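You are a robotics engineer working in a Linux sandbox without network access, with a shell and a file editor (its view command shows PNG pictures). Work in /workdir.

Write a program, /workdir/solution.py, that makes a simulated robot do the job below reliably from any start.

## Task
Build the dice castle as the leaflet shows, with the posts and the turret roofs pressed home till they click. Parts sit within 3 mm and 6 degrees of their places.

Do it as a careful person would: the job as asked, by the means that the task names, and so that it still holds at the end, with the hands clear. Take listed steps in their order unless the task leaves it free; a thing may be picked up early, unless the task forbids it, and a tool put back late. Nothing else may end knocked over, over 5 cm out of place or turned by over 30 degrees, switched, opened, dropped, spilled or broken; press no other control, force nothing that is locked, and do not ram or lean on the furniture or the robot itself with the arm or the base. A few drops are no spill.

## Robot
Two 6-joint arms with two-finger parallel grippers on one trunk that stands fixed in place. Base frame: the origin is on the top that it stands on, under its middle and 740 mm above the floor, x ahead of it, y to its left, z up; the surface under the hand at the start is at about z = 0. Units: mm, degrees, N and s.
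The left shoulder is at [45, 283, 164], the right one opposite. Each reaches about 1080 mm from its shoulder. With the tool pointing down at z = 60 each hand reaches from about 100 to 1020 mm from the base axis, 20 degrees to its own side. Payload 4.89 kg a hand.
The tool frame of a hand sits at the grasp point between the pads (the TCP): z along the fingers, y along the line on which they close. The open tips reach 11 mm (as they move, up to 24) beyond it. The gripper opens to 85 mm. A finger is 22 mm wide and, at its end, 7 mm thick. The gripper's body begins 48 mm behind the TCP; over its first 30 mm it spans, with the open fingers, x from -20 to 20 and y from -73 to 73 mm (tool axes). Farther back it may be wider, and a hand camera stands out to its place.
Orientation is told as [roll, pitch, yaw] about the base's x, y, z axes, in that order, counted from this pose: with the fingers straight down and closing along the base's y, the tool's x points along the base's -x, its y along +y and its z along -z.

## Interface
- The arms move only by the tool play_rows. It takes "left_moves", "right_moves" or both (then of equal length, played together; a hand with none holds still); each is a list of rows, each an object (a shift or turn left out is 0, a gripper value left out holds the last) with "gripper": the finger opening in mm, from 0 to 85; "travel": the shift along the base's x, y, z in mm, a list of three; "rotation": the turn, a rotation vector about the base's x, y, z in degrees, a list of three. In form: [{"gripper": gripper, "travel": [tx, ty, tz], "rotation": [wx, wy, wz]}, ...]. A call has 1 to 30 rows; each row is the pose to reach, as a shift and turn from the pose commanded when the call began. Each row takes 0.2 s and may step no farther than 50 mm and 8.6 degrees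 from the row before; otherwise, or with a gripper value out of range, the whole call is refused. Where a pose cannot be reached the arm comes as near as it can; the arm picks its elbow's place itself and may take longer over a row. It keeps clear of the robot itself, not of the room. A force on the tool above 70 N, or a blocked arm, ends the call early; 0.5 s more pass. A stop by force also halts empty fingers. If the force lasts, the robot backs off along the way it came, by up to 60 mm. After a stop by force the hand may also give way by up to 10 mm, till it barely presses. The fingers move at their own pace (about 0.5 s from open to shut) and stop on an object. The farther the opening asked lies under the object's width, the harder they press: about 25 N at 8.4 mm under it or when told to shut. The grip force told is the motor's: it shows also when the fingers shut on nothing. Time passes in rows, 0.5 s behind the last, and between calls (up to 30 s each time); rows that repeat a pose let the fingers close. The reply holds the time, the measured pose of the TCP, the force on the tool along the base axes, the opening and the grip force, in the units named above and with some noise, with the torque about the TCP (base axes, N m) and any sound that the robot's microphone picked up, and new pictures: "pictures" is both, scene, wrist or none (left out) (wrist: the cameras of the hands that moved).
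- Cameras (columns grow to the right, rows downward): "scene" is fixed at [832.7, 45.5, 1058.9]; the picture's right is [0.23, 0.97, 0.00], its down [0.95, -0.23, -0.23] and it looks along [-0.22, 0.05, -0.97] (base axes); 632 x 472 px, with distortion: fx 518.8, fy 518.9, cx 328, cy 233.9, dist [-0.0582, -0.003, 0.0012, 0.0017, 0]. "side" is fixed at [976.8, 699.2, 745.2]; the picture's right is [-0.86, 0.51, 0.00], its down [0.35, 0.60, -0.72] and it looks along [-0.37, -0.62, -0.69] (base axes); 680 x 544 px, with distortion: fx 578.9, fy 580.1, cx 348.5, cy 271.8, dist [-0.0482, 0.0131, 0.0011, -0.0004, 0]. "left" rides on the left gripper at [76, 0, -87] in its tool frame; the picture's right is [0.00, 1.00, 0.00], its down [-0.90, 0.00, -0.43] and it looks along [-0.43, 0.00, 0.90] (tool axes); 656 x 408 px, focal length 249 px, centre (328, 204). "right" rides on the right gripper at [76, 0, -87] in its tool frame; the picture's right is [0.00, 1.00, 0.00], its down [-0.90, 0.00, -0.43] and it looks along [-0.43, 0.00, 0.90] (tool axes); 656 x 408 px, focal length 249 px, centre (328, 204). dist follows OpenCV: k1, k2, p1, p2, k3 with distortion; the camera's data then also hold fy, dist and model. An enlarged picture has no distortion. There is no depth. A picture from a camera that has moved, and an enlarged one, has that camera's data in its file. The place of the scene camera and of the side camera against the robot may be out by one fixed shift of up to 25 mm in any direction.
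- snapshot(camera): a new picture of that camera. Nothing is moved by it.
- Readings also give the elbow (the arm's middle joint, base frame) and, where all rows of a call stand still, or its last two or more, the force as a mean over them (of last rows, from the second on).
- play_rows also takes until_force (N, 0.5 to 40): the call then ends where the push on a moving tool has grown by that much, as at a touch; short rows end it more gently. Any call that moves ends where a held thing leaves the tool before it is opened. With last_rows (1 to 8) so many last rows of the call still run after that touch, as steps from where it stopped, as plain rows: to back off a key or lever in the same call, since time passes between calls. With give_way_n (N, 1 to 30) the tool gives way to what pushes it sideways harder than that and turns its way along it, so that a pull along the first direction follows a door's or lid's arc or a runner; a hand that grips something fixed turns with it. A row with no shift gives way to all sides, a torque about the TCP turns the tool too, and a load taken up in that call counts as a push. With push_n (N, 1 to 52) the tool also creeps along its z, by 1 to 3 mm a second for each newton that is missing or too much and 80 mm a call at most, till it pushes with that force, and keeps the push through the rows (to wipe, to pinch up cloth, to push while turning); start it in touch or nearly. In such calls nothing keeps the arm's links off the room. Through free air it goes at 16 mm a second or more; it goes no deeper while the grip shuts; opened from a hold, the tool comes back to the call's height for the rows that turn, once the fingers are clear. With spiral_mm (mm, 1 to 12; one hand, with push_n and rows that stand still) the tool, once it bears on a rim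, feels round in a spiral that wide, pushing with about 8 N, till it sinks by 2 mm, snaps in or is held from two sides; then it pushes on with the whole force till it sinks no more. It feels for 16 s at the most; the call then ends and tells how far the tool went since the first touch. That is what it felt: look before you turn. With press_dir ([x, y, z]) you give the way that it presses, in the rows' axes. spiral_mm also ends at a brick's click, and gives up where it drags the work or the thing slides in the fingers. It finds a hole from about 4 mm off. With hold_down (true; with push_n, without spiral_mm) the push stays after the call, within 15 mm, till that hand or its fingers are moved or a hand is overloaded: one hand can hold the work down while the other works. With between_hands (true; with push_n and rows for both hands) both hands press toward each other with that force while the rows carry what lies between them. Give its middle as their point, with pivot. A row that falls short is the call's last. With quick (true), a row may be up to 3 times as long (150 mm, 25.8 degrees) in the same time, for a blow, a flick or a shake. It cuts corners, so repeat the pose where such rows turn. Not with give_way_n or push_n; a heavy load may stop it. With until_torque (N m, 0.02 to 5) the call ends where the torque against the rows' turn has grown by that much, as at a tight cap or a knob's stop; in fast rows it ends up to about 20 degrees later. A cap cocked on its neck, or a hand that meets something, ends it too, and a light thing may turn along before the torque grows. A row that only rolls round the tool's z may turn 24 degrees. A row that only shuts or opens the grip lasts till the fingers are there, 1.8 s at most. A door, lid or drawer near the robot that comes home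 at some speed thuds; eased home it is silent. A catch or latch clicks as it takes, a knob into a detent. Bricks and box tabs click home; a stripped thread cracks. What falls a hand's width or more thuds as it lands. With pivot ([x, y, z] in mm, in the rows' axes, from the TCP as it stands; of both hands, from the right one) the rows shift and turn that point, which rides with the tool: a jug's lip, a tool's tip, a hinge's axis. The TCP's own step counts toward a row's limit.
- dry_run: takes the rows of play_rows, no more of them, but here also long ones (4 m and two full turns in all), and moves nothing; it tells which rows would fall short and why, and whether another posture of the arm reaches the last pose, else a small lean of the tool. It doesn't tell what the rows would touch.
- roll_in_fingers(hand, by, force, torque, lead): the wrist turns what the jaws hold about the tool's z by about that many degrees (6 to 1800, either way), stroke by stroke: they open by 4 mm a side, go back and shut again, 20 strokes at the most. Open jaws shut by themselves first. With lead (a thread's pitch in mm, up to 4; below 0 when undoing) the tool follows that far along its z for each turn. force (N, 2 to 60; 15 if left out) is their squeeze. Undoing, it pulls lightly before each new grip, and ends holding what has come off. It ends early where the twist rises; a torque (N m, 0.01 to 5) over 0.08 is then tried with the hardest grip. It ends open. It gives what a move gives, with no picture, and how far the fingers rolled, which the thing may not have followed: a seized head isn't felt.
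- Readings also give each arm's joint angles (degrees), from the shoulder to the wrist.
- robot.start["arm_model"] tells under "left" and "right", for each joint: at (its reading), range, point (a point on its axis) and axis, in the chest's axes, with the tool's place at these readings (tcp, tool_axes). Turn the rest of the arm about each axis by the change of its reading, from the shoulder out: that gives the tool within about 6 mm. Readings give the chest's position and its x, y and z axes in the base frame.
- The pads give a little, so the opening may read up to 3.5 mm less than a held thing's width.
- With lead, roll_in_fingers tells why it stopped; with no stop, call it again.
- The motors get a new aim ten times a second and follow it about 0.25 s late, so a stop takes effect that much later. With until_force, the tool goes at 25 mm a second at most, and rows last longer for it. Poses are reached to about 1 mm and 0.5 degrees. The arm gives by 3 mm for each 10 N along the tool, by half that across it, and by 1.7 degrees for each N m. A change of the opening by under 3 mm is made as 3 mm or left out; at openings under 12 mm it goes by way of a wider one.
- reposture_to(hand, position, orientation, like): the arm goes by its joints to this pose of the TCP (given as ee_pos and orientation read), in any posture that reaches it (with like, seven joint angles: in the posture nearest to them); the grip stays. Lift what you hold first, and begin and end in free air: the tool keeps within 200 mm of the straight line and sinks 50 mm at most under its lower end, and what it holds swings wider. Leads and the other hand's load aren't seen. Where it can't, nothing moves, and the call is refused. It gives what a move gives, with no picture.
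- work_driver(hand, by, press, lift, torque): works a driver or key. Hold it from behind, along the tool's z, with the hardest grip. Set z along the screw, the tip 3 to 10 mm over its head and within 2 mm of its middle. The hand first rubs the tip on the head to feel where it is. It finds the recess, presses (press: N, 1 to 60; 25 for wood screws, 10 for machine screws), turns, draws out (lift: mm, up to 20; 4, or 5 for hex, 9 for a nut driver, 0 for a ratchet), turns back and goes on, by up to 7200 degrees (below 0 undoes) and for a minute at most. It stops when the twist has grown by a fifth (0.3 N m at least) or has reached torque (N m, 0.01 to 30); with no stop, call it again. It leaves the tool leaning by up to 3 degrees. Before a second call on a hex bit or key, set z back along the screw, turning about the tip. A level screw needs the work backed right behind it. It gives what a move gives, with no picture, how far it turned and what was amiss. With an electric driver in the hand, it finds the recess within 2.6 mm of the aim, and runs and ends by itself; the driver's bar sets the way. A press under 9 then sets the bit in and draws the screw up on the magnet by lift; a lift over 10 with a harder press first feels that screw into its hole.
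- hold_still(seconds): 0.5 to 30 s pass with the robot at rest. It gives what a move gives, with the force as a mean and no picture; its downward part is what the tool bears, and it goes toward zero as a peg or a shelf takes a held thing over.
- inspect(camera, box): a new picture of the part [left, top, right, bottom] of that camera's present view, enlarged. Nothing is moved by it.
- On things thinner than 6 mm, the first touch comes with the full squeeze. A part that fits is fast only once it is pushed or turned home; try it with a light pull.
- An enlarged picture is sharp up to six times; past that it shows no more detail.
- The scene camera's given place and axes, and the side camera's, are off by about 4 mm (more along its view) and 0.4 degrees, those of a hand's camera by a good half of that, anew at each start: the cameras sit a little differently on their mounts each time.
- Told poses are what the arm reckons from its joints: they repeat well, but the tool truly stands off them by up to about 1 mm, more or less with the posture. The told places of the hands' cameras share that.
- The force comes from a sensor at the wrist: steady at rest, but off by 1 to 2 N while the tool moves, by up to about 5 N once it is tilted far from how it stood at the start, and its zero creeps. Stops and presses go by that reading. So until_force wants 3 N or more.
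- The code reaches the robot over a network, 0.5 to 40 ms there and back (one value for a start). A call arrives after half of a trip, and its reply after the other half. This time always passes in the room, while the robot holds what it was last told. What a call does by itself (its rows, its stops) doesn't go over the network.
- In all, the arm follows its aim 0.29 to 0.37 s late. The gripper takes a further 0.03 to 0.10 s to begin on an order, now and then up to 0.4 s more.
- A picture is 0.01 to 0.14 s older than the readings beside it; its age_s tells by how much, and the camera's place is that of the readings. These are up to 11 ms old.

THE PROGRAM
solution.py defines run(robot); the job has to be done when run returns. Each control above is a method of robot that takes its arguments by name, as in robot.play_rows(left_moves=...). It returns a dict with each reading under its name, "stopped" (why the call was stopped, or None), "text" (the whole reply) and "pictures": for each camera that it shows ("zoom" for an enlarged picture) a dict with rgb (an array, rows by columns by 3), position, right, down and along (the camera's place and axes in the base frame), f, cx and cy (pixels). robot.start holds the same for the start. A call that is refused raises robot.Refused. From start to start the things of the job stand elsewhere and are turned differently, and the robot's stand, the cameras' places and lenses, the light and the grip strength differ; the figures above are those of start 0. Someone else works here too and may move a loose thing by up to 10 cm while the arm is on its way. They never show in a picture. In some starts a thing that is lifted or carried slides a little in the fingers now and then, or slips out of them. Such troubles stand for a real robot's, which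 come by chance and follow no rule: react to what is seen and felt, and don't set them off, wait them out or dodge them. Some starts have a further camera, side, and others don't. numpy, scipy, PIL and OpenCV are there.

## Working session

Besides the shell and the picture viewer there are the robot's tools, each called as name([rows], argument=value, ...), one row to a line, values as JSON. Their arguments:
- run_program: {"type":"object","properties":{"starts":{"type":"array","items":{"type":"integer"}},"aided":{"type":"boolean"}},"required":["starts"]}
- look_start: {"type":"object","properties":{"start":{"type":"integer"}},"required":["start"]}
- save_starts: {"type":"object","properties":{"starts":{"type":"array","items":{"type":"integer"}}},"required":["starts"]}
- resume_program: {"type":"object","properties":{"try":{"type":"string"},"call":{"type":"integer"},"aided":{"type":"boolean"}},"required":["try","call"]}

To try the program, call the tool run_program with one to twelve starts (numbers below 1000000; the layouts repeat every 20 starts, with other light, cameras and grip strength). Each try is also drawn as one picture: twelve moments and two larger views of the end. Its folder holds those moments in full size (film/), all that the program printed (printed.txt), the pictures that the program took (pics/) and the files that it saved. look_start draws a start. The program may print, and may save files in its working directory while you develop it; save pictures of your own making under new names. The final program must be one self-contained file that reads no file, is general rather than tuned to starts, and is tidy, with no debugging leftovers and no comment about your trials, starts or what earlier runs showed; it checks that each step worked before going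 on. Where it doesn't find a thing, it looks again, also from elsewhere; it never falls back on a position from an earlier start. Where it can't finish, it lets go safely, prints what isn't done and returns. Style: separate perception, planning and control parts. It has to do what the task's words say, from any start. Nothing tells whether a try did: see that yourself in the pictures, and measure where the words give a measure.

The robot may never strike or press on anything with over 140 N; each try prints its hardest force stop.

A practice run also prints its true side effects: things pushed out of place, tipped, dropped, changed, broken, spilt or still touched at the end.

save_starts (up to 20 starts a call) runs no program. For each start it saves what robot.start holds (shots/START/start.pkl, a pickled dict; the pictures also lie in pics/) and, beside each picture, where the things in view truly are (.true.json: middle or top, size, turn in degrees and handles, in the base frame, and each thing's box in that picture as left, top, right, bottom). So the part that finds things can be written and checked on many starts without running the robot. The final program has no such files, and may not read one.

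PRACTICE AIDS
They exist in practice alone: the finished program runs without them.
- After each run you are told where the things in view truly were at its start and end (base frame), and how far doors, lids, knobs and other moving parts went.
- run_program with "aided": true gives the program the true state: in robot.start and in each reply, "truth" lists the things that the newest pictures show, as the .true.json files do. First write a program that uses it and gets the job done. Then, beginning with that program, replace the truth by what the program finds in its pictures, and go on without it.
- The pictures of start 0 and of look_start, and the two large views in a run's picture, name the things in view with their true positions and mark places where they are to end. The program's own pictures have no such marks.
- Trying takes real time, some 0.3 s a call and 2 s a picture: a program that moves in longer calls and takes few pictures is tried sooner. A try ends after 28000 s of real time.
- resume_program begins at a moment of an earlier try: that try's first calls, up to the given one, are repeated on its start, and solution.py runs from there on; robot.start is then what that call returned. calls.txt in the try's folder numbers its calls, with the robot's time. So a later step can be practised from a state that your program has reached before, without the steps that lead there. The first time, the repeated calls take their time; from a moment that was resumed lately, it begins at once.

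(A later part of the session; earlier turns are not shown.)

```bash
cd /workdir; cat src/e_find.py
```

```text
# ======================================================================================
# Perception: finding things anywhere on the table
# ======================================================================================

def paint_layers(views, masks, name, corner, cell, counts, fewest=2):
    """For a block of cells (z, y, x): how well the views whose masks show a cell agree that it has this paint."""
    sums = np.zeros((*counts, 2), np.float32)
    for view, mask in zip(views, masks):
        image = np.dstack([np.log(view.paint(name) + 0.2) * mask, mask])
        for level, layer in enumerate(sums):
            layer += cv2.warpPerspective(image, view.homography(corner + Z * level * cell, cell), counts[:0:-1],
                                         flags=cv2.INTER_LINEAR | cv2.WARP_INVERSE_MAP)
    agreement = np.exp(sums[..., 0] / np.maximum(sums[..., 1], 1e-3)) - 0.2
    return np.where(sums[..., 1] > fewest - 0.5, agreement, np.float32(0.25))


class Mat(collections.namedtuple("Mat", "pose half")):
    """The mat's middle and axes (y along its longer side), and half its size."""

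    def height(self, points, border=5):
        """The height of what lies under points: the mat, taken a border wider, or the table."""
        return MAT_THICKNESS * np.all(np.abs(apply(inverse(self.pose), points)[..., :2]) < self.half + border, axis=-1)

    def spot(self, x, y, z=0.0):
        """A point given in shares of the half size from the middle, and a height above the mat."""
        return apply(self.pose, (*(self.half * (x, y)), z))


def find_mat(views):
    """The mat, or None if it isn't seen."""
    corner, cell = np.array([100, -900, MAT_THICKNESS]), 3
    seen = np.any([paint_layers([view], [view.open_pixels], "mat", corner, cell, (1, 600, 350), 1)[0] > 0.6
                   for view in views], axis=0)
    labels, count = ndimage.label(ndimage.binary_closing(ndimage.binary_opening(seen, iterations=4), iterations=6))
    if count == 0:
        return None
    rows, columns = np.nonzero(labels == np.argmax(np.bincount(labels.ravel())[1:]) + 1)
    middle, size, angle = cv2.minAreaRect(np.float32(np.column_stack([columns, rows]) * cell + corner[:2]))
    if size[0] > size[1]:
        size, angle = size[::-1], angle + 90
    return Mat(shift(*middle, MAT_THICKNESS) @ turn(Z, (angle + 90) % 180 - 90), np.array(size) / 2)


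def find_leaflet(view):
    """The pose of the leaflet, whose board leans back toward the robot; None if it isn't seen well."""
    across, up = np.meshgrid(np.linspace(-0.5, 0.5, 10), np.linspace(0, 1, 8))
    rim = (np.abs(across) == 0.5) | (up % 1 == 0)
    inside = on_leaflet(across.ravel() * (LEAFLET_WIDTH - 24), up.ravel() * (LEAFLET_LENGTH - 24) + 12)
    outside = on_leaflet(across[rim] * (LEAFLET_WIDTH + 50), up[rim] * (LEAFLET_LENGTH + 50) - 25)
    image = (cv2.blur(view.paint("paper"), (5, 5)) - 0.4) * view.open_pixels

    def merits(places):
        axes = Rotation.from_euler("z", places[:, 2:], degrees=True).as_matrix()
        pixels = [view.project(np.einsum("nij,pj->npi", axes, points) + places[:, None] * (1, 1, 0))
                  for points in (inside, outside)]
        return np.subtract(*(np.sum(sample(image, spots) * view.contains(spots), axis=1) for spots in pixels))

    dice, fits = np.random.default_rng(0), []
    for heading in (-40, -20, 0, 20, 40):
        places = dice.uniform((200, -400, heading - 10), (600, 500, heading + 10), (2000, 3))
        for size in (25, 12, 6, 3):
            places = np.repeat(places[np.argsort(-merits(places))[:10]], 40, axis=0)
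            places += dice.normal(size=places.shape) * size * (1, 1, 0.25)
        x, y, heading = places[np.argmax(merits(places))]
        fits.append(Fit([(LEAFLET.shape, shift(x, y) @ turn(Z, heading))], spread((12, 12, 3), (0.2, 0.2, 2.5)), [view]))
    best = max(fits, key=lambda fit: fit.support ** 2 * sum(matches.count for matches in fit.matches))
    return levelled(best.pose, 0) if best.support > 0.7 else None


@functools.lru_cache(maxsize=None)
def probes(shape, gap):
    """Points that should show each of a shape's paints, and points around it that should not: (paint, points, weight)."""
    dice = np.random.default_rng(0)
    groups = []
    for paint in sorted({solid.paint for solid in shape.solids}):
        skin = Shape([solid for solid in shape.solids if solid.paint == paint], skin_step=shape.skin_step).skin
        groups.append((paint, dice.permutation(skin)[:60], np.sqrt(len(skin))))
    total = sum(weight for _, _, weight in groups)
    around = dice.uniform(shape.low - 2 * gap, shape.high + 2 * gap, (4000, 3))
    around = around[np.abs(shape.depth(around) - 1.3 * gap) < 0.4 * gap][:60]
    main = max(groups, key=lambda group: group[2])[0]
    return [(paint, points, weight / total) for paint, points, weight in groups] + [(main, around, -0.6)]


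class Sighting:
    """A thing that may be there (with its holder, if it stands in one), and the pixels for and against it."""

    def __init__(self, thing, shape, views, quality=1.0):
        self.thing, self.shape, self.quality = thing, shape, quality
        self.stands = shape is not thing.shape
        self.patches = []
        for view in views:
            outlines = [view.outline(solid, thing.pose) for solid in shape.solids]
            corners = np.vstack(outlines)
            low = np.clip(corners.min(axis=0, initial=1e4), 0, view.size).astype(int)
            high = np.clip(corners.max(axis=0, initial=0) + 2, low, view.size).astype(int)
            window = np.s_[low[1]:high[1], low[0]:high[0]]
            masks = collections.defaultdict(lambda: np.zeros((high - low)[::-1], np.uint8))
            for solid, outline in zip(shape.solids, outlines):
                if len(outline) and np.all(high > low):
                    cv2.fillConvexPoly(masks[solid.paint], np.int32(16 * (outline - low)), 1, shift=4)
            votes = [np.where(mask, view.paint(paint, window) - 0.4, -1) for paint, mask in masks.items()]
            votes = np.max(votes, axis=0) if votes else np.zeros((high - low)[::-1])
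            self.patches.append((window, votes > -1, np.where(votes > -1, votes, 0)))

    def weigh(self, unexplained):
        """Sums up the evidence in pixels that nothing else explains; returns it per pixel covered."""
        gain = area = 0.0
        for (window, covers, votes), mask in zip(self.patches, unexplained):
            gain += np.sum(votes * mask[window])
            area += np.sum(covers * (0.3 + 0.7 * mask[window]))
        self.worth = gain * self.quality
        return gain / max(area, 50)

    def claim(self, unexplained):
        for (window, _, votes), mask in zip(self.patches, unexplained):
            mask[window][votes > 0] = 0


class Search:
    """Finds things by their paints in a block of space that several views show, then by their edges."""

    def __init__(self, views, mat, low, high, known=(), cell=3.0):
        self.views, self.mat, self.known, self.cell = views, mat, list(known), cell
        self.corner, self.far_corner = np.array(low, float), np.array(high, float)
        self.counts = tuple(int(count) for count in ((np.array(high) - low) / cell + 1)[::-1])
        self.volumes, self.masks = {}, [view.open_pixels.copy() for view in views]
        for thing in self.known:
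            Sighting(thing, thing.shape, views).claim(self.masks)

    def volume(self, paint):
        if paint not in self.volumes:
            self.volumes[paint] = paint_layers(self.views, self.masks, paint, self.corner, self.cell, self.counts)
            for thing in self.known:
                self._erase(thing, self.volumes[paint])
        return self.volumes[paint]

    def _erase(self, thing, volume):
        corners = self._cells(apply(thing.pose, thing.shape.vertices))
        low = np.clip(corners.min(axis=0) - 2, 0, self.counts).astype(int)
        high = np.clip(corners.max(axis=0) + 3, 0, self.counts).astype(int)
        for level in range(low[0], high[0]):
            cells = np.mgrid[level:level + 1, low[1]:high[1], low[2]:high[2]].reshape(3, -1).T
            points = apply(inverse(thing.pose), self.corner + cells[:, ::-1] * self.cell)
            volume[tuple(cells[thing.shape.depth(points) < 2.5].T)] = 0

    def _cells(self, points):
        return ((points - self.corner) / self.cell)[..., ::-1]

    def scores(self, shape, poses):
        total = 0
        for paint, points, weight in probes(shape, 2 * self.cell):
            cells = self._cells(np.einsum("nij,pj->npi", poses[:, :3, :3], points) + poses[:, None, :3, 3])
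            values = ndimage.map_coordinates(self.volume(paint), np.moveaxis(cells, -1, 0), order=1)
            total = total + weight * values.mean(axis=1)
        return total

    def _guesses(self, kind, rests):
        """(score, pose, shape, rest's number) where the paints match best, for each way that the thing may rest."""
        guesses = []
        for number, (rest, shape) in enumerate(rests):
            span = 360 / kind.turns if abs(rest[2, 2]) > 0.99 else 360
            corners = apply(rest, shape.vertices)
            steps = max(1, int(np.radians(span) * np.ptp(corners[:, :2], axis=0).max() / (4 * self.cell)))
            on_mat = shape is not kind.shape or kind in (BASE, STAND)
            floor = MAT_THICKNESS if on_mat else MAT_THICKNESS / 2
            for heading in np.arange(steps) * span / steps:
                pose = shift(z=floor - corners[:, 2].min()) @ turn(Z, heading) @ rest
                poses = np.array([shift(*place) @ pose for place in self._best_places(kind.shape, pose, on_mat)])
                if len(poses):
                    scores = self.scores(kind.shape, poses)
                    guesses += [(score, pose, shape, number) for score, pose in zip(scores, poses)]
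        return sorted(guesses, key=lambda guess: -guess[0])

    def _best_places(self, shape, pose, on_mat):
        levels, rows, columns = self.counts
        total = np.zeros((rows, columns), np.float32)
        for paint, points, weight in probes(shape, 2 * self.cell):
            cells = np.rint((apply(pose, points[:30]) - Z * self.corner[2]) / self.cell).astype(int)
            for x, y, z in cells[(cells[:, 2] >= 0) & (cells[:, 2] < levels)]:
                part = self.volume(paint)[z, max(y, 0):rows + min(y, 0), max(x, 0):columns + min(x, 0)]
                top, left = max(-y, 0), max(-x, 0)
                total[top:top + part.shape[0], left:left + part.shape[1]] += np.float32(weight / len(cells)) * part
        peaks = np.argwhere((total > 0.15) & (total == cv2.dilate(total, np.ones((7, 7)))))
        peaks = peaks[np.argsort(-total[tuple(peaks.T)])]
        places = self.corner + np.column_stack([peaks[:, ::-1], np.zeros(len(peaks))]) * self.cell
        centres = places + apply(pose, shape.centre)
        margins = np.minimum(centres - self.corner, self.far_corner - centres)[:, :2].min(axis=1)
        return places[(margins > 0.7 * min(shape.radius, 50)) & (self.mat.height(centres) >= on_mat)][:10, :2]

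    def _climb(self, kind, pose, stands):
        """Improves a pose by random trials that keep it at table height."""
        dice, lean = np.random.default_rng(0), 0.1 if stands else 0.5
        for size in self.cell * np.array([1, 0.8, 0.6, 0.4]):
            steps = dice.normal(size=(60, 6)) * size * np.array([1, 1, 0 if stands else 0.5, lean, lean, 1])
            steps[0] = 0
            poses = np.tile(pose, (len(steps), 1, 1))
            poses[:, :3, :3] = Rotation.from_rotvec(steps[:, 3:] / kind.shape.radius).as_matrix() @ pose[:3, :3]
            poses[:, :3, 3] = apply(pose, kind.shape.centre) + steps[:, :3] - poses[:, :3, :3] @ kind.shape.centre
            if not stands:
                lowest = (poses[:, 2, :3] @ kind.shape.vertices.T).min(axis=1) + poses[:, 2, 3]
                poses[:, 2, 3] += np.clip(lowest, 0, MAT_THICKNESS) - lowest
            pose = poses[np.argmax(self.scores(kind.shape, poses))]
        return pose

    def _places(self, kind, rests, count):
        """For each of the most promising places, some unlike guesses (pose, shape) for each way to rest."""
        places = []
        for score, pose, shape, rest in self._guesses(kind, rests)[:3000]:
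            centre = apply(pose, kind.shape.centre)
            near = [place for place in places if np.hypot(*(place[0] - centre)[:2]) < min(kind.shape.radius, 30)]
            if not near and len(places) < count and (not places or score > 0.35 * places[0][1]):
                places.append((centre, score, [(pose, shape, rest)]))
            elif near and score > 0.5 * near[0][1]:
                rivals = [other for other, _, other_rest in near[0][2] if other_rest == rest]
                if len(rivals) < 4 and not any(alike(kind, pose, other, 1000, 35) for other in rivals):
                    near[0][2].append((pose, shape, rest))
        return [[guess[:2] for guess in place[2]] for place in places]

    def _sightings(self, kind, guesses):
        """Fits those guesses at a place whose outlines agree best with the views."""
        rough = [Sighting(Thing(kind, self._climb(kind, pose, shape is not kind.shape)), shape, self.views)
                 for pose, shape in guesses]
        rough = sorted((guess for guess in rough if guess.weigh(self.masks) > 0), key=lambda guess: -guess.worth)
        for guess in rough[:8]:
            if guess.worth > 0.5 * rough[0].worth:
                pose, per_mm = guess.thing.pose, np.degrees(1 / guess.shape.radius)
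                rounds = [((3, 3, 0.6), (1.2, 1.2, 4 * per_mm))] if guess.stands else [
                    ((4.5, 4.5, 2), np.array([1.5, 1.5, 6]) * per_mm), (2, 2.5 * per_mm)]
                for mm, degrees in rounds:
                    fit = Fit([(guess.shape, pose)], spread(mm, degrees), self.views, self.known, (1, 0.3, 0), most=60)
                    pose = fit.pose
                if fit.support > 0.35:
                    yield Sighting(Thing(kind, pose), guess.shape, self.views, fit.quality)

    def find(self, wanted, standing=False):
        """Sightings of up to so many things of each kind: those that explain most of what the views show.

        With standing, things that only fall over by mishap are looked for in their holders alone.
        """
        pool, unexplained = [], [mask.copy() for mask in self.masks]
        for kind in wanted:
            similar = sum(count for other, count in wanted.items() if other.paint == kind.paint)
            rests = kind.rests[-1:] if standing and kind.slender else kind.rests
            for guesses in self._places(kind, rests, similar + 4):
                pool += self._sightings(kind, guesses)
        places = []
        while pool := sorted((one for one in pool if one.weigh(unexplained) > 0.1), key=lambda one: one.worth):
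            best = pool[-1]
            best.claim(unexplained)
            rivals = [one for one in pool if overlap(best.thing, one.thing)]
            places.append({one.thing.kind: one for one in rivals})
            pool = [one for one in pool if one not in rivals]
        # Parts that look alike are told apart best all together, since it is known how many there are of each.
        kinds = list(collections.Counter(wanted).elements())
        worth = np.array([[place[kind].worth if kind in place else 0 for place in places] for kind in kinds])
        return [places[j][kinds[i]] for i, j in zip(*linear_sum_assignment(worth, maximize=True)) if worth[i, j] > 0]


def overlap(a, b):
    """Whether two sightings claim the same space."""
    if np.linalg.norm(a.centre - b.centre) > a.shape.radius + b.shape.radius:
        return False
    return any(np.mean(one.shape.depth(apply(inverse(one.pose) @ two.pose, two.shape.skin[::5])) < 2.5) > 0.2
               for one, two in ((a, b), (b, a)))


def alike(kind, a, b, mm, degrees):
    """Whether two poses put a thing of this kind in about the same place, seen through its symmetries."""
    centres = apply(a, kind.shape.centre), apply(b, kind.shape.centre)
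    return np.linalg.norm(centres[0] - centres[1]) < mm and gap_between(nearest_twin(kind, a, b), b)[1] < degrees


def nearest_twin(kind, pose, other):
    """Of the poses that look the same as this one, the one that is turned least from the other."""
    return max((pose @ symmetry for symmetry in kind.symmetries), key=lambda twin: np.sum(twin[:3, :3] * other[:3, :3]))


def twist_between(start, end, pivot):
    motion = end @ inverse(start)
    return np.concatenate([apply(motion, pivot) - pivot, turn_between(start, end)])


def levelled(pose, height):
    """A standing thing's pose, set upright at that height."""
    return shift(*pose[:2, 3], height) @ frame(axes=(align(pose[:3, 2], Z) @ pose)[:3, :3])


def calibrate(views, thing, mounts):
    """Refines the hand cameras' mounts, and the pose of a thing on the mat, so that all views of it agree."""
    seen = []
    for view in views:
        fit = Fit([thing], spread(4, 1.2), [view])
        if fit.support > 0.5:
            noise = fit.covariance + spread(0.3, 0.05) ** 2
            seen.append((view, inverse(view.camera) @ fit.pose, np.linalg.inv(np.linalg.cholesky(noise))))
    standing = levelled(thing.pose, MAT_THICKNESS - thing.shape.low[2])
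    scales = np.array([(20, 20, 0.5, 0.1, 0.1, 5)] + [(2.5, 2.5, 2.5, 0.3, 0.3, 0.3)] * len(mounts))

    def corrected(values):
        steps = values.reshape(-1, 6) * scales
        return (nudged(standing, steps[0], thing.centre),
                {side: mounts[side] @ nudged(np.eye(4), step, np.zeros(3)) for side, step in zip(mounts, steps[1:])})

    def misses(values):
        pose, cameras = corrected(values)
        return np.concatenate([values] + [
            weight @ twist_between(pose, view.tool @ cameras[view.side] @ local, thing.centre)
            for view, local, weight in seen])

    return corrected(least_squares(misses, np.zeros(scales.size), loss="soft_l1", f_scale=2).x)
```

```bash
cd /workdir; cat src/f_plan.py src/g_choose.py
```

```text
# ======================================================================================
# Planning: the arms' kinematics, free room, and routes
# ======================================================================================

class Kinematics:
    """Closed-form model of one six-joint arm; a left arm is handled as a mirrored right one."""

    def __init__(self, model, chest):
        point, axis = np.array(model["point"]) + chest, np.array(model["axis"])
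        self.mirror = np.diag([1.0, np.sign(axis[0][2]), 1.0, 1.0])
        self.foot = apply(self.mirror, point[0])
        self.limits = np.delete(np.array(model["range"]), 2, axis=0)
        across = lambda a, b, along: np.linalg.norm(np.cross(point[a] - point[b], unit(axis[along])))
        self.upper, self.fore, self.neck = across(3, 1, 1), across(4, 3, 1), across(6, 5, 6)
        self.offset = abs((point[5] - point[0]) @ axis[1])
        self.shoulder = abs((point[1] - point[0]) @ axis[1])
        self.tool = abs((np.array(model["tcp"]) + chest - point[5]) @ axis[6])

    def joints(self, pose):
        """Joint angles for a tool pose with the elbow up, or None where it is out of reach."""
        pose = self.mirror @ pose @ np.diag([1.0, self.mirror[1, 1], 1.0, 1.0])
        x_tool, z_tool = pose[:3, 0], pose[:3, 2]
        wrist = pose[:3, 3] - self.tool * z_tool - self.foot
        radius = np.hypot(wrist[0], wrist[1])
        if radius <= self.offset:
            return None
        pan = np.arctan2(wrist[1], wrist[0]) - np.arcsin(self.offset / radius)
        out, inward = np.array([np.cos(pan), np.sin(pan), 0]), np.array([-np.sin(pan), np.cos(pan), 0])
        swing = np.arccos(np.clip(z_tool @ inward, -1, 1))
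        neck = unit(np.cross(z_tool, inward))
        knuckle = wrist - self.neck * neck
        reach, height = knuckle @ out, knuckle[2]
        bend = (reach ** 2 + height ** 2 - self.upper ** 2 - self.fore ** 2) / (2 * self.upper * self.fore)
        if abs(bend) >= 1:
            return None
        elbow = np.arccos(bend)
        lift = np.arctan2(reach, height) - np.arctan2(self.fore * np.sin(elbow), self.upper + self.fore * bend)
        pitch = lift + elbow - np.arctan2(-neck[2], neck @ out)
        roll = np.arctan2(x_tool @ np.cross(neck, z_tool), -x_tool @ neck)
        angles = np.degrees([pan, lift, elbow, pitch, swing, roll])
        angles[3] = (angles[3] - self.limits[3, 0]) % 360 + self.limits[3, 0]
        return angles

    def chain(self, angles):
        """The tool pose and the corners of the arm's links, from the shoulder to the wrist."""
        pan, lift, elbow, pitch, swing, roll = np.radians(angles)
        out, inward = np.array([np.cos(pan), np.sin(pan), 0]), np.array([-np.sin(pan), np.cos(pan), 0])
        lean = lambda angle: out * np.sin(angle) + Z * np.cos(angle)
        neck = lean(lift + elbow - pitch + np.pi / 2)
        bend = self.foot + self.upper * lean(lift)
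        knuckle = bend + self.fore * lean(lift + elbow)
        wrist = knuckle + self.offset * inward + self.neck * neck
        z_tool = inward * np.cos(swing) + np.cross(inward, neck) * np.sin(swing)
        x_tool = np.cross(neck, z_tool) * np.sin(roll) - neck * np.cos(roll)
        pose = frame(wrist + self.tool * z_tool, np.column_stack([x_tool, np.cross(z_tool, x_tool), z_tool]))
        corners = [self.foot + self.shoulder * inward, bend + self.shoulder * inward, bend, knuckle,
                   knuckle + self.offset * inward, wrist]
        return self.mirror @ pose @ np.diag([1.0, self.mirror[1, 1], 1.0, 1.0]), apply(self.mirror, corners)

    def reach(self, pose):
        """Joint angles for a pose that keeps well off the limits and singularities, else None."""
        angles = self.joints(pose)
        if angles is None or np.any(angles < self.limits[:, 0] + 5) or np.any(angles > self.limits[:, 1] - 5):
            return None
        return angles if angles[2] > 22 and 18 < angles[4] < 162 else None

    def leg(self, start, end):
        """The joint angles for each share of a move: in a straight line if it is a pure lift, else joint by joint."""
        first, last = self.chain(start)[0], self.chain(end)[0]
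        if np.allclose(first[:2], last[:2], atol=1e-3):
            return lambda share: self.joints(blend(first, last, share))
        return lambda share: start + share * (end - start)

    def between(self, corners, step):
        """Joint angles along a route, about a step apart."""
        return [angles for start, end in zip(corners, corners[1:])
                for angles in map(self.leg(start, end), np.linspace(0, 1, int(stride(start, end) / step) + 2))]


@functools.lru_cache(maxsize=None)
def rod_shape(length, radius):
    return Shape([lathe([(radius, -0.8 * radius), (radius, length + 0.8 * radius)], sides=8)])


def fingertip(opening):
    """How far the finger tips reach beyond the TCP."""
    return float(np.sqrt(57.5 ** 2 - (opening / 2 - 5.7) ** 2) - 33)


@functools.lru_cache(maxsize=None)
def hand_shape(opening, with_camera=True):
    half, tip = opening / 2, fingertip(opening)
    solids = [box((-20, 20), (-74, 74), (-100, -48)), lathe([(41, -300), (41, -97)], sides=12)]
    if with_camera:
        solids.append(box((36, 103), (-17, 17), (-137, -81)))
    for side in (-1, 1):
        across = lambda inner, outer: (side * inner, side * outer)
        solids += [box((-11, 11), across(half, half + 7.5), (tip - 37.5, tip)),
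                   box((-9, 9), across(half + 7, half + 14), (tip - 40, tip - 6)),
                   box((-14.5, 14.5), across(half + 2, half + 34), (tip - 54, tip - 36)),
                   box((-20, 20), across(half + 2, half / 2 + 55), (-52, tip - 48))]
    return Shape(solids, skin_step=10)


class Body:
    """An arm at some joint angles: its links as rows of balls, its hand, and the thing in it (posed in the tool)."""

    BALLS = (3, 11, 3, 11, 4, 3, 2)
    UPPER_ARM, WRIST = np.s_[:14], np.s_[28:]

    def __init__(self, kinematics, angles, opening, load=None):
        self.kinematics, self.angles, self.opening, self.load = kinematics, angles, opening, load
        self.tool, (shoulder, upper, elbow, fore, knuckle, wrist) = kinematics.chain(angles)
        inward = unit(upper - elbow)
        self.links = [(shoulder - 50 * inward, shoulder + 22 * inward, 62), (shoulder, upper, 62),
                      (upper + 10 * inward, elbow, 60), (elbow, fore, 46), (fore - 20 * inward, knuckle, 44),
                      (knuckle, wrist, 44), (wrist, wrist - 15 * self.tool[:3, 2], 44)]
        self.centres = np.vstack([start + np.outer(np.arange(count) / (count - 1), end - start)
                                  for (start, end, _), count in zip(self.links, self.BALLS)])
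        self.radii = np.repeat([radius for _, _, radius in self.links], self.BALLS)
        self.solids = [(hand_shape(round(opening)), self.tool)] + ([(load.shape, self.tool @ load.pose)] if load else [])

    def at(self, pose):
        """The same arm with its tool at that pose, or None where it can't reach."""
        angles = self.kinematics.reach(pose)
        return None if angles is None else self.bent(angles)

    def bent(self, angles):
        return Body(self.kinematics, angles, self.opening, self.load)

    def holding(self, opening, load=None):
        return Body(self.kinematics, self.angles, opening, load)

    def skin(self):
        return np.vstack([apply(pose, shape.skin) for shape, pose in self.solids])

    @property
    def lowest(self):
        return min(apply(pose, shape.vertices)[:, 2].min() for shape, pose in self.solids)

    def screens(self, own_camera=False):
        """The arm as (shape, pose) pairs that stand in a camera's way."""
        rods = [(rod_shape(round(float(np.linalg.norm(end - start))), radius), shift(*start) @ align(Z, end - start))
                for start, end, radius in self.links]
        return [(hand_shape(round(self.opening), not own_camera), self.tool)] + rods

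    def gap_to(self, other, cap):
        """The free distance to the other arm; links keep farther apart than hands."""
        links = np.min(cdist(self.centres, other.centres) - self.radii[:, None] - other.radii)
        if links > 400:
            return cap
        hands = [np.min(cdist(a.skin[::3], b.centres) - b.radii) for a, b in ((self, other), (other, self))]
        tips = [shape.clearance(apply(inverse(pose), other.skin), cap + 5) for shape, pose in self.solids]
        return min(links - 30, min(hands) - 20, min(tips) - 5)


class Room:
    """What an arm has to keep clear of: the table, the things on it, and the other arm."""

    def __init__(self, mat, leaflet, things, other=None):
        self.mat, self.other = mat, other
        self.board = apply(leaflet.pose, leaflet.shape.skin) if leaflet else np.full((1, 3), 1e4)
        self.points = np.vstack([apply(thing.pose, thing.shape.skin) for thing in things] + [self.board])
        self.tree, self.board_tree = cKDTree(self.points), cKDTree(self.board)

    def gap_of(self, shape, pose, cap):
        """The free distance (at most cap) between a posed shape and the table or anything on it."""
        corners = apply(pose, shape.vertices)
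        low, high = corners.min(axis=0) - cap, corners.max(axis=0) + cap
        gap = min(cap, np.min(corners[:, 2] - self.mat.height(corners)) + 0.7) if low[2] < MAT_THICKNESS else cap
        near = self.points[np.all((self.points > low) & (self.points < high), axis=1)]
        return shape.clearance(apply(inverse(pose), near), gap) if gap > 0 else gap

    def gap(self, body, cap):
        """The free distance (at most cap) round an arm, less the extra room that its links need."""
        centres, radii = body.centres[body.UPPER_ARM.stop:], body.radii[body.UPPER_ARM.stop:]
        distances = np.minimum(self.tree.query(centres, distance_upper_bound=80 + cap)[0], centres[:, 2] - MAT_THICKNESS)
        hand, own = apply(body.tool, body.solids[0][0].vertices), np.s_[:body.WRIST.start + 3]
        gap = min(cap, np.min(distances - radii) - 10, np.min(cdist(hand, body.centres[own]) - body.radii[own]))
        for shape, pose in body.solids:
            gap = self.gap_of(shape, pose, gap) if gap > 0 else gap
        return min(gap, body.gap_to(self.other, gap)) if self.other and gap > 0 else gap

    def brush(self, body):
        """How far the upper arm comes into the room that it should leave to the leaflet."""
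        distances = self.board_tree.query(body.centres[body.UPPER_ARM], distance_upper_bound=100)[0]
        return max(0.0, np.max(body.radii[body.UPPER_ARM] + 8 - distances))

    def route(self, body, goal):
        """Joint angles to go through, from where the arm is to the goal pose; None if no way is found."""
        end = body.at(goal)
        return end and Passage(self, body, end).route()


JOINT_LEVERS = np.radians([600, 550, 450, 250, 200, 90])    # about how far the hand moves for a degree of each


def stride(start, end):
    """Roughly how far the hand and the links move between two sets of joint angles."""
    return float(np.abs(end - start) @ JOINT_LEVERS)


class Passage:
    """The search for a way between two postures.

    A way keeps a margin, or near its ends what the ends have. Away from them it leads over the top of everything,
    since things may have been moved since they were seen.
    """

    MARGIN, HEIGHTS = 14, (165, 205, 270, 340)

    def __init__(self, room, start, end):
        self.room, self.ends, self.kinematics = room, (start, end), start.kinematics
        self.gaps = [room.gap(body, self.MARGIN) for body in self.ends]
        self.lows = [body.lowest for body in self.ends]
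        self.brush = max(map(room.brush, self.ends))

    def is_free(self, angles):
        body = self.ends[0].bent(angles)
        offsets = [body.tool[:3, 3] - end.tool[:3, 3] for end in self.ends]
        need = min(gap + 0.12 * max(np.linalg.norm(offset) - 40, 0) for gap, offset in zip(self.gaps, offsets))
        floor = min(low - 15 + 1.5 * max(np.hypot(*offset[:2]) - 40, 0) for low, offset in zip(self.lows, offsets))
        return (body.lowest >= min(floor, 135) and self.room.brush(body) <= self.brush + 3
                and self.room.gap(body, self.MARGIN) >= min(need, self.MARGIN) - 1.5)

    def passable(self, corners):
        return all(map(self.is_free, np.random.default_rng(0).permutation(self.kinematics.between(corners, 16))))

    def lifts(self, index):
        """Ways straight up from one end, to each of the heights, as far as they are free."""
        body, ways = self.ends[index], []
        for height in self.HEIGHTS:
            top = self.kinematics.reach(shift(z=max(height - self.lows[index], 0)) @ body.tool)
            is_open = top is not None and self.passable([ways[-1][-1] if ways else body.angles, top])
            ways.append([body.angles, top] if is_open else ways[-1] if ways else [body.angles])
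        return ways

    def route(self):
        start, end = self.ends
        if np.hypot(*(end.tool - start.tool)[:2, 3]) < 80 and self.passable([start.angles, end.angles]):
            return [start.angles, end.angles]
        trees = [self.lifts(0), self.lifts(1)]
        for out, back in zip(*trees):
            if self.passable([out[-1], back[-1]]):
                return out + back[::-1]
        return self._explore([tree + [[body.angles]] for tree, body in zip(trees, self.ends)])

    def _explore(self, trees):
        """Grows a tree of free ways from each end, toward random postures and toward each other, till they meet."""
        dice, (start, end) = np.random.default_rng(0), self.ends
        for attempt in range(500):
            target = dice.normal(start.angles + dice.uniform() * (end.angles - start.angles), (14, 16, 18, 30, 30, 50))
            target = self.kinematics.reach(self.kinematics.chain(target)[0])
            if target is not None:
                first = self._grow(trees[attempt % 2], target)
                second = self._grow(trees[1 - attempt % 2], first[-1])
                if np.allclose(first[-1], second[-1]):
                    return self._shortened((first + second[-2::-1])[::1 - 2 * (attempt % 2)])
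        return None

    def _grow(self, tree, target):
        way = min(tree, key=lambda way: stride(way[-1], target))
        free = list(itertools.takewhile(self.is_free, self.kinematics.between([way[-1], target], 16)[1:]))
        if free:
            tree.append(way := way + free[-1:])
        return way

    def _shortened(self, corners):
        for index in range(len(corners) - 1, 1, -1):
            if self.passable([corners[0], corners[index]]):
                return corners[:1] + self._shortened(corners[index:])
        return corners[:1] + self._shortened(corners[1:]) if len(corners) > 2 else corners


def keeps_off(body, others, gap):
    return all(body.gap_to(other, gap) >= gap for other in others)


def parking_places(body, room):
    """Free postures high over an arm's own end of the mat, the nearest first."""
    side = np.sign(body.centres[0, 1])
    places = [body.at(shift(*room.mat.spot(x, side * y, z)) @ HAND_DOWN)
              for x, y, z in itertools.product((-0.8, 0, 0.8), (0.55, 0.8, 1.05, 1.3), (270, 350))]
    places = sorted(filter(None, places), key=lambda place: stride(body.angles, place.angles))
    return (place for place in places if room.brush(place) == 0 and room.gap(place, 30) >= 30)


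# ======================================================================================
# Planning: how to hold a part, how to get it to its seat, and where to look from
# ======================================================================================

Hold = collections.namedtuple("Hold", "width opening tool cost")        # tool: the tool's pose in the part's frame
Reach = collections.namedtuple("Reach", "side hold pose cost")          # pose: the part's, as the hand meets it
HOVER = 55                                                              # how far from a grip the hand stops to look


@functools.lru_cache(maxsize=None)
def holds(kind):
    """Every way to hold a part: each grip at each lean and depth, with the camera on either side."""
    found = []
    for (rank, grip), lean, side in itertools.product(enumerate(kind.grips), range(-165, 181, 15), (1, -1)):
        opening = int(np.clip(grip.width + 14, 28, 85))
        pointing, closing = apply(turn(grip.closing, lean), grip.pointing), side * np.asarray(grip.closing)
        for shallow, depth in enumerate(grip.depths):
            tool = frame(grip.middle + (depth - fingertip(grip.width)) * pointing,
                         np.column_stack([np.cross(closing, pointing), closing, pointing]))
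            if hand_shape(opening).clearance(apply(inverse(tool), kind.shape.skin), 5) > 4:
                found.append(Hold(grip.width, opening, tool, rank + 0.4 * shallow + 0.1 * abs(lean) / 90))
    return found


def lean_cost(tool):
    return (np.degrees(np.arccos(np.clip(-tool[..., 2, 2], -1, 1))) / 55) ** 2


def posture_cost(room, body):
    """Straining postures cost more; one that may touch the leaflet is the last resort."""
    brush = room.brush(body)
    strain = max(abs(body.angles[5]) - 100, 0) / 100 + max(45 - body.angles[2], 0) / 30
    return strain + (0.15 * brush if brush < 8 else 12 + 0.3 * brush if brush < 45 else np.inf)


class Meetings:
    """The ways in which the hands can meet a part at a pose (or its twins), to take it or to leave it there.

    Swivels are the turns about the vertical that the closing fingers may give a part that is taken.
    """

    def __init__(self, room, bodies, kind, pose, rise, swivels=(0,), preferred=None):
        self.room, self.bodies, self.kind, self.pose, self.rise = room, bodies, kind, pose, rise
        twins = [pose @ symmetry for symmetry in kind.symmetries]
        if kind.turns > 4 and abs(pose[2, 2]) < 0.9:        # a round thing on its side is held with y level
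            twins = [pose @ turn(Z, np.degrees(np.arctan2(pose[2, 1], pose[2, 0])) + half) for half in (0, 180)]
        centre = apply(pose, kind.shape.centre)
        self.poses = np.array([nudged(twin, np.array([0, 0, 0, 0, 0, angle]), centre)
                               for angle in swivels for twin in twins])
        self.swivels = np.repeat(swivels, len(twins))
        self.costs = np.array([lean_cost(self.poses @ hold.tool) for hold in holds(kind)])
        self.costs += (self.swivels != 0) * 1.5 + np.abs(self.swivels) / 30
        if preferred is not None:
            self.costs += [0.002 * gap_between(twin, preferred)[1] for twin in self.poses]
        self._best = {}

    def bound(self, index):
        return self.costs[index].min()

    def best(self, side, index):
        """The cheapest Reach for a hand with the hold of that number, or None."""
        if (side, index) not in self._best:
            best, hold = None, holds(self.kind)[index]
            for twin in np.argsort(self.costs[index]):
                if best and self.costs[index, twin] > best.cost - 0.2:
                    break
                tool = self.poses[twin] @ hold.tool
                if tool[2, 2] < 0.1 and not (self.swivels[twin] and self._fouls(hold, tool)):
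                    cost = self.costs[index, twin] + self.effort(side, hold, tool)
                    best = Reach(side, hold, self.poses[twin], cost) if cost < (best.cost if best else np.inf) else best
            self._best[side, index] = best
        return self._best[side, index]

    def _fouls(self, hold, tool):
        return hand_shape(hold.opening).clearance(apply(inverse(tool) @ self.pose, self.kind.shape.skin), 4) < 3

    def effort(self, side, hold, tool):
        """The cost of the posture; infinite unless the open hand can come and go and the part can rise freely."""
        if self.room.gap_of(hand_shape(hold.width), tool, 2) < 1.4:
            return np.inf
        costs = []
        for opening, stop in ((hold.opening, tool), (hold.opening, tool @ shift(z=-HOVER)),
                              (hold.width, shift(z=self.rise) @ tool), (hold.width, shift(z=self.rise / 2) @ tool),
                              (hold.opening, tool @ shift(z=-12)), (hold.opening, tool @ shift(z=-30))):
            body = self.bodies[side].holding(opening).at(stop)
            gap = self.room.gap(body, 6) if body else 0
            if gap < 1.4:
                return np.inf
            costs.append(posture_cost(self.room, body) + 0.08 * (6 - gap))
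        return max(costs)


Plan = collections.namedtuple("Plan", "cost take give receive leave stopover", defaults=(None,) * 4)


def cost_of(plan):
    return plan.cost if plan else np.inf


def plan_carry(source, target, limit=np.inf):
    """One hand takes the part and leaves it at the target."""
    best, options = None, holds(source.kind)
    bounds = [hold.cost + source.bound(index) + target.bound(index) for index, hold in enumerate(options)]
    for index, side in itertools.product(np.argsort(bounds), source.bodies):
        if bounds[index] >= (best.cost if best else limit):
            break
        take = source.best(side, index)
        leave = take and target.best(side, index)
        if leave and (cost := take.cost + leave.cost + take.hold.cost) < (best.cost if best else limit):
            best = Plan(cost, take, leave=leave)
    return best


def plan_regrip(source, target, limit):
    """One hand puts the part down on a free spot of the mat, from which it can be carried to the target."""
    best = None
    meetings = lambda pose: Meetings(source.room, source.bodies, source.kind, pose, source.rise)
    for release, rest in itertools.islice(stopovers(source.kind, source.pose, source.room), 64):
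        first = plan_carry(source, meetings(release), limit - 2)
        onward = first and plan_carry(meetings(rest), target, limit - 2 - first.cost)
        if onward:
            best = first._replace(cost=first.cost + onward.cost + 2, stopover=rest)
            limit = best.cost - 1
            if best.cost < 5:
                break
    return best


def free_spots(room, near, radius):
    """Spots of the mat with room for a thing, those that are freest and nearest first."""
    spots = np.array([room.mat.spot(x, y) for x in (-0.4, 0, 0.4) for y in np.linspace(-0.75, 0.75, 11)])
    freedom = np.minimum(room.tree.query(spots)[0] - radius, 70)
    merits = freedom - 0.1 * np.linalg.norm(spots - near, axis=1)
    return [spots[index] for index in np.argsort(-merits) if freedom[index] > 12]


def set_on(spot, shape, pose):
    """The pose with these axes in which a shape touches the spot's level, centred over it."""
    pose = frame(axes=pose[:3, :3])
    return shift(*spot - (*apply(pose, shape.centre)[:2], apply(pose, shape.vertices)[:, 2].min())) @ pose


def stopovers(kind, pose, room):
    """Where a part may be let go to rest upright, or as it does now: pairs of its poses before and after."""
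    rests = [rest for rest, shape in kind.rests if shape is kind.shape]
    likeness = lambda rest: max((pose @ symmetry)[2, :3] @ rest[2, :3] for symmetry in kind.symmetries)
    rests = [rest for rest in rests if rest[2, 2] > 0.99 > likeness(rest)] + [max(rests, key=likeness)]
    for spot, rest in itertools.product(free_spots(room, pose[:3, 3], kind.shape.radius), rests):
        lean = turn(Y, kind.rights if rest[2, 2] > 0.99 else 0)
        for heading in range(0, 360, 45):
            yield tuple(set_on(spot, kind.shape, turn(Z, heading) @ axes) for axes in (lean @ rest, rest))


def plan_handover(source, target):
    """One hand takes the part and hands it to the other in free air, which leaves it at the target."""
    kind, bodies = source.kind, source.bodies
    reaches = lambda meetings: sorted(filter(None, itertools.starmap(
        meetings.best, itertools.product(bodies, range(len(holds(kind)))))), key=lambda r: r.cost + r.hold.cost)
    pairs = [(take.cost + take.hold.cost + leave.cost + leave.hold.cost, take, leave)
             for take, leave in itertools.product(reaches(source)[:60], reaches(target)[:60]) if take.side != leave.side]
    for cost, take, leave in sorted(pairs, key=lambda pair: pair[0])[:400]:
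        for symmetry in kind.symmetries:
            giving = take.hold._replace(tool=symmetry @ take.hold.tool)
            pose = hands_agree(giving, leave.hold) and meeting_pose(source.room, bodies, take.side, giving, leave)
            if isinstance(pose, np.ndarray):
                return Plan(cost + 3, take, take._replace(pose=pose @ symmetry), leave._replace(pose=pose), leave)
    return None


def hands_agree(giving, taking):
    """Whether two hands can hold a part together, and come and go, without touching."""
    if angle_between(giving.tool[:3, 2], taking.tool[:3, 2]) < 70:
        return False
    stages = [(giving.width, 0, taking.opening, 20), (giving.width, 0, taking.opening, 0),
              (giving.width, 0, taking.width, 0), (giving.opening, 0, taking.width, 0),
              (giving.opening, 20, taking.width, 0)]
    return all(hand_shape(first).clearance(apply(shift(z=a) @ inverse(giving.tool) @ taking.tool @ shift(z=-b),
                                                 hand_shape(second).skin), 10) > 6.5 for first, a, second, b in stages)


def meeting_pose(room, bodies, side, giving, leave):
    """A part's pose in free air at which both hands can hold it, coming from above and from their own sides."""
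    a, b = -giving.tool[:3, 2], -leave.hold.tool[:3, 2]
    across = unit(a - b)
    up = unit(a + b + 1e-3 * giving.tool[:3, 0])
    upright = frame(axes=np.array([np.cross(across, up), across, up]))
    options, spots = [], [room.mat.spot(x, y, 270) for x in (0, 0.7) for y in (0, -0.25, 0.25)]
    for spot, heading, lean in itertools.product(spots, (0, 30, -30, 60, -60), (0, -30, 30, -60)):
        pose = shift(*spot) @ turn(Y, lean) @ turn(Z, heading + (0 if side == "left" else 180)) @ upright
        pair = [[bodies[hand].holding(hold.opening).at(pose @ hold.tool @ shift(z=-back)) for back in (0, HOVER)]
                for hand, hold in ((side, giving), (leave.side, leave.hold))]
        every = pair[0] + pair[1]
        if all(every) and all(room.gap(body, 25) > 24 for body in every) and pair[0][0].gap_to(pair[1][0], 5) > 2:
            options.append((sum(posture_cost(room, body) + lean_cost(body.tool) for body in every), len(options), pose))
    return min(options)[2] if options else None


def viewpoints(body, mount, target, directions, distances):
    """Postures (the easiest first) that put the camera at these directions and distances from a target.

    The target then shows in the part of the picture that the fingers leave free.
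    """
    options = []
    for (rank, direction), (step, distance) in itertools.product(enumerate(directions), enumerate(distances)):
        for dip, roll in itertools.product((4, 15, 26), range(0, 360, 30)):
            camera = shift(*(target + distance * direction)) @ align(Z, -direction) @ turn(Z, roll) @ turn(X, -dip)
            tool = camera @ inverse(mount)
            angles = body.kinematics.reach(tool) if tool[2, 2] < 0.1 else None
            if angles is not None:
                cost = lean_cost(tool) + stride(body.angles, angles) / 700 + 0.3 * (rank + step) + abs(dip - 15) / 40
                options.append((cost, len(options), angles))
    return (body.bent(angles) for _, _, angles in sorted(options))


def bearing(azimuth, elevation):
    return apply(turn(Z, azimuth) @ turn(Y, -elevation), X)
```

```bash
cd /workdir; ls dev runs; cat dev/trace.py dev/r2.py dev/mk.sh dev/lg.sh dev/build.sh dev/ed.py; grep -h "heard" runs/*/log.txt | sed 's/.*heard/heard/' | cut -c1-60 | sort | uniq -c | sort -rn | head -30
```

```text
dev:
build.sh
data.py
dbg.py
dbg2.py
e1.py
e2.py
e3.py
e4.py
ed.py
hooks.py
kin.py
kitp.py
leaflets.pkl
lg.sh
lib0.py
lib1.py
mk.sh
r1.py
r2.py
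r3.py
r4.py
r5.py
r6.py
r7.py
rect.py
resume.txt
shapefit.py
trace.py
upto.txt

runs:
002_start10
003_start10
004_start10
005_start10
006_start10
007_start0
007_start14
007_start18
007_start2
007_start3
007_start8
008_start0
008_start11
008_start13
008_start5
009_start16
009_start19
009_start2
009_start31
009_start4
009_start6
009_start7
009_start9
010_start5
010_start7
011_start5
012_start3
012_start5
012_start7
012_start8
013_start8
014_start8
015_start8
016_start8
017_start8

# ---- dev tracing: logs calls, fits and truth; saves states for resume_program ----
import traceback
exec(open('/workdir/dev/dbg2.py').read().split('def survey_views')[0])
_N=[0]; _PIC=[0]; _TRUTH=[None]; _ON=[True]
NAMES={'dice ramp':'ramp','battlement ring':'ring','corner post':'post','turret roof':'roof'}
_ocall=Link.call
def _call(self,name,**a):
    _N[0]+=1
    try: r=_ocall(self,name,**a)
    except Setback as e:
        log('REFUSED',name,e); raise
    if r.get('truth'): _TRUTH[0]=r['truth']
    if name!='inspect':
        side='left' if 'left_moves' in a else 'right'
        opts={k:v for k,v in a.items() if not k.endswith('_moves')}
        extra=[l for l in r['text'].split('\n') if not l.startswith(('left_','right_','t:','chest','left joints','right joints')) and l.strip()]
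        if opts or extra:
            log(f"  #{_N[0]} t{r.get('t')} {side[0]} {opts} pos{r.get(side+'_ee_pos')} F{r.get(side+'_wrist_force')} w{r.get(side+'_width')}",' / '.join(extra).replace('the force on the tool changed by as much as was asked','TOUCH').split('; the commanded pose')[0][:260],r.get('sound',r.get('sounds','')))
    return r
Link.call=_call
_ofit=Fit.__init__
def _fit(self,group,unc,views,others=(),*a,**k):
    _ofit(self,group,unc,views,others,*a,**k)
    who=sys._getframe(1).f_code.co_name
    if who in('_sightings','find_leaflet','calibrate','_place_leaflet') or not _ON[0]: return
    g=[tuple(m) for m in group]; shape=g[0][0]
    name=next((v.name for v in _NAMED.values() if isinstance(v,Kind) and (v.shape is shape or v.rests[-1][1] is shape)),'?')
    c=apply(self.pose,shape.centre); tw=twist_between(g[0][1],self.pose,apply(g[0][1],shape.centre))
    if name=='base' and len(views)==1 and unc[0,0]<1.5: 
        log(f"    own sup{self.support:.2f} d{np.round(tw,1)}"); return
    _PIC[0]+=1
    sd=np.sqrt(np.diag(self.covariance))
    log(f"   fit{_PIC[0]} {who} {name} v{len(views)} sup{self.support:.2f} d{np.round(tw,1)} sd{np.round(sd,1)}")
    if len(views)<=3:
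        moved=[(s,self.motion@p) for s,p in g]
        ims=[overlay(v,moved+[tuple(o) for o in others if np.linalg.norm(apply(tuple(o)[1],tuple(o)[0].centre)-c)<130]) for v in views]
        cv2.imwrite(f'fit{_PIC[0]:03d}.jpg',np.hstack(ims),[1,80])
Fit.__init__=_fit
def save_state(B,label):
    dump((B,_N[0],{k:v for k,v in B.crew.link.readings.items() if k not in('pictures','truth')},B.crew.link.clicks),f'state_{label}.pkl'); log(f'STATE {label} call {_N[0]} t {B.crew.link.readings["t"]}')
def builder_for(robot):
    if robot.start['t']>0:
        B,n,*more=load(open('/workdir/dev/resume.txt').read().strip(),Link(robot)); _N[0]=n
        B.crew.link.clicks=more[1] if more else B.scene.clicks_due
        return B,True
    return Builder(robot),False
def truth_near(thing):
    c=[t for t in _TRUTH[0] or [] if NAMES.get(t['name'],t['name'])==thing.kind.name]
    if not c: return None
    t=min(c,key=lambda t:np.linalg.norm(t['centre']-thing.centre))
    return f"truth-model {np.round(t['centre']-thing.centre,1)} tilt {t.get('tilt')} turn {t.get('turn')}"
np.set_printoptions(suppress=True,linewidth=200)

_print=print
_SET=[]
_B=[None]
def print(*a,**k):
    if 'file' in k: return _print(*a,**k)
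    log('PRINT',*a)
    if str(a[0]).startswith('Setback'):
        _SET.append(f'{len(_B[0].scene.castle)-1 if _B[0].scene else "S"}:'+a[0][9:].replace('the ','').replace(" isn't where it was",' lost')[:50])
        log('   at',' < '.join(f.name for f in traceback.extract_tb(sys.exc_info()[2])[::-1]))
_omount=Builder.mount
def _mount(self,attempt,step):
    if attempt: save_state(self,f'{len(self.scene.castle)-1}a{attempt}')
    _omount(self,attempt,step)
Builder.mount=_mount
_oplan=Fetcher.plan
def _plan(self,thing,step):
    p=_oplan(self,thing,step)
    lean=lambda r: f"{r.side[0]}{angle_between((r.pose@r.hold.tool)[:3,2],-Z):.0f}"
    log('  plan',thing.kind.name,describe(thing.pose),truth_near(thing),f"{p.cost:.1f} {lean(p.take)}w{p.take.hold.width}{'>>' if p.give else '_' if p.stopover is not None else '>'}{lean(p.leave)}" if p else 'NONE')
    return p
Fetcher.plan=_plan
_ocol=Surveyor._collect
def _collect(self,search,wanted,standing=False):
    found=_ocol(self,search,wanted,standing)
    if not standing:
        log('  search',[k.name for k in wanted],len(search.views),'views ->',[(describe(t.pose),truth_near(t)) for t in found])
        if _SET:
            _PIC[0]+=1; dump((search.views,search.corner,search.far_corner,search.cell,search.known,search.mat,wanted,_TRUTH[0]),f'search{_PIC[0]:03d}.pkl'); log('   saved search',_PIC[0])
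    return found
Surveyor._collect=_collect
def run(robot):
    B,resumed=builder_for(robot); _B[0]=B
    try:
        if not resumed:
            B.persist(lambda attempt: B.surveyor.first_survey()); save_state(B,0)
        for step in B.steps_left:
            n=len(B.scene.castle)-1
            if n>=int(open('/workdir/dev/upto.txt').read()): return _print('stopped at',n,_SET)
            log('STEP',n,step.kind.name)
            B.persist(B.mount,step)
            log('  ',truth_near(B.scene.castle[-1]),'clicks',B.crew.link.clicks)
            save_state(B,n+1)
        B.persist(B.finish)
        _print('BUILT clicks',B.crew.link.clicks,_SET)
    except Setback:
        B.give_up(); _print('GAVE UP',_SET)
    except Exception:
        log(traceback.format_exc()); _print('CRASH',traceback.format_exc()[-300:],_SET)
cd /workdir; cat src/*.py dev/hooks.py "$@" > solution.py; python3 -m py_compile solution.py && rm -rf __pycache__
# usage: lg.sh run from to
sed -n "/$2/,/${3:-ZZZZ}/p" /workdir/runs/$1*/log.txt | grep -v ' own ' | grep -v castle_views | sed -E "s/'press_dir': \[0, 0, -1\]//; s/until_force/uf/; s/ sd\[.*//; s/stopped in row ([0-9]+) \([a-z]+ hand\)/row\1/" | cut -c1-${W:-190}
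cd /workdir; (cat src/*.py; sed "s#open('log.txt','a')#sys.stdout#" dev/hooks.py; cat dev/data.py dev/dbg2.py) > /tmp/k.py

def edit(p,*pairs):
    p='/workdir/src/'+p if '/' not in p else p
    s=open(p).read()
    for a,b in pairs:
        if isinstance(a,tuple):
            i=s.index(a[0]); j=s.index(a[1],i+1) if a[1] else len(s); s=s[:i]+b+s[j:]
        else:
            assert s.count(a)==1,(p,a,s.count(a))
            s=s.replace(a,b)
    open(p,'w').write(s)
     45 heard: snap 
     17 heard: pop 
     13 heard: snap
      9 heard: pop
      3 heard: snap, snap 
      2 heard: pop / stopped in row 28 (left hand): TOUCH 
      1 heard: thud, thud 
      1 heard: snap, snap, snap
      1 heard: snap, pop, pop, pop 
      1 heard: pop, snap, pop, pop 
      1 heard: pop, pop, pop / stopped in row 2 (right hand): TOUCH;
      1 heard: pop, pop, pop 
      1 heard: pop, pop, pop
      1 heard: pop, pop 
      1 heard: pop / stopped in row 30 (left hand): TOUCH 
      1 heard: pop / stopped in row 29 (right hand): TOUCH 
      1 heard: pop / stopped in row 29 (left hand): TOUCH 
      1 heard: pop / stopped in row 2 (right hand): TOUCH; the comma
      1 heard: pop / stopped in row 16 (left hand): TOUCH; the comma
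      1 heard: pop / stopped in row 11 (left hand): TOUCH 
```

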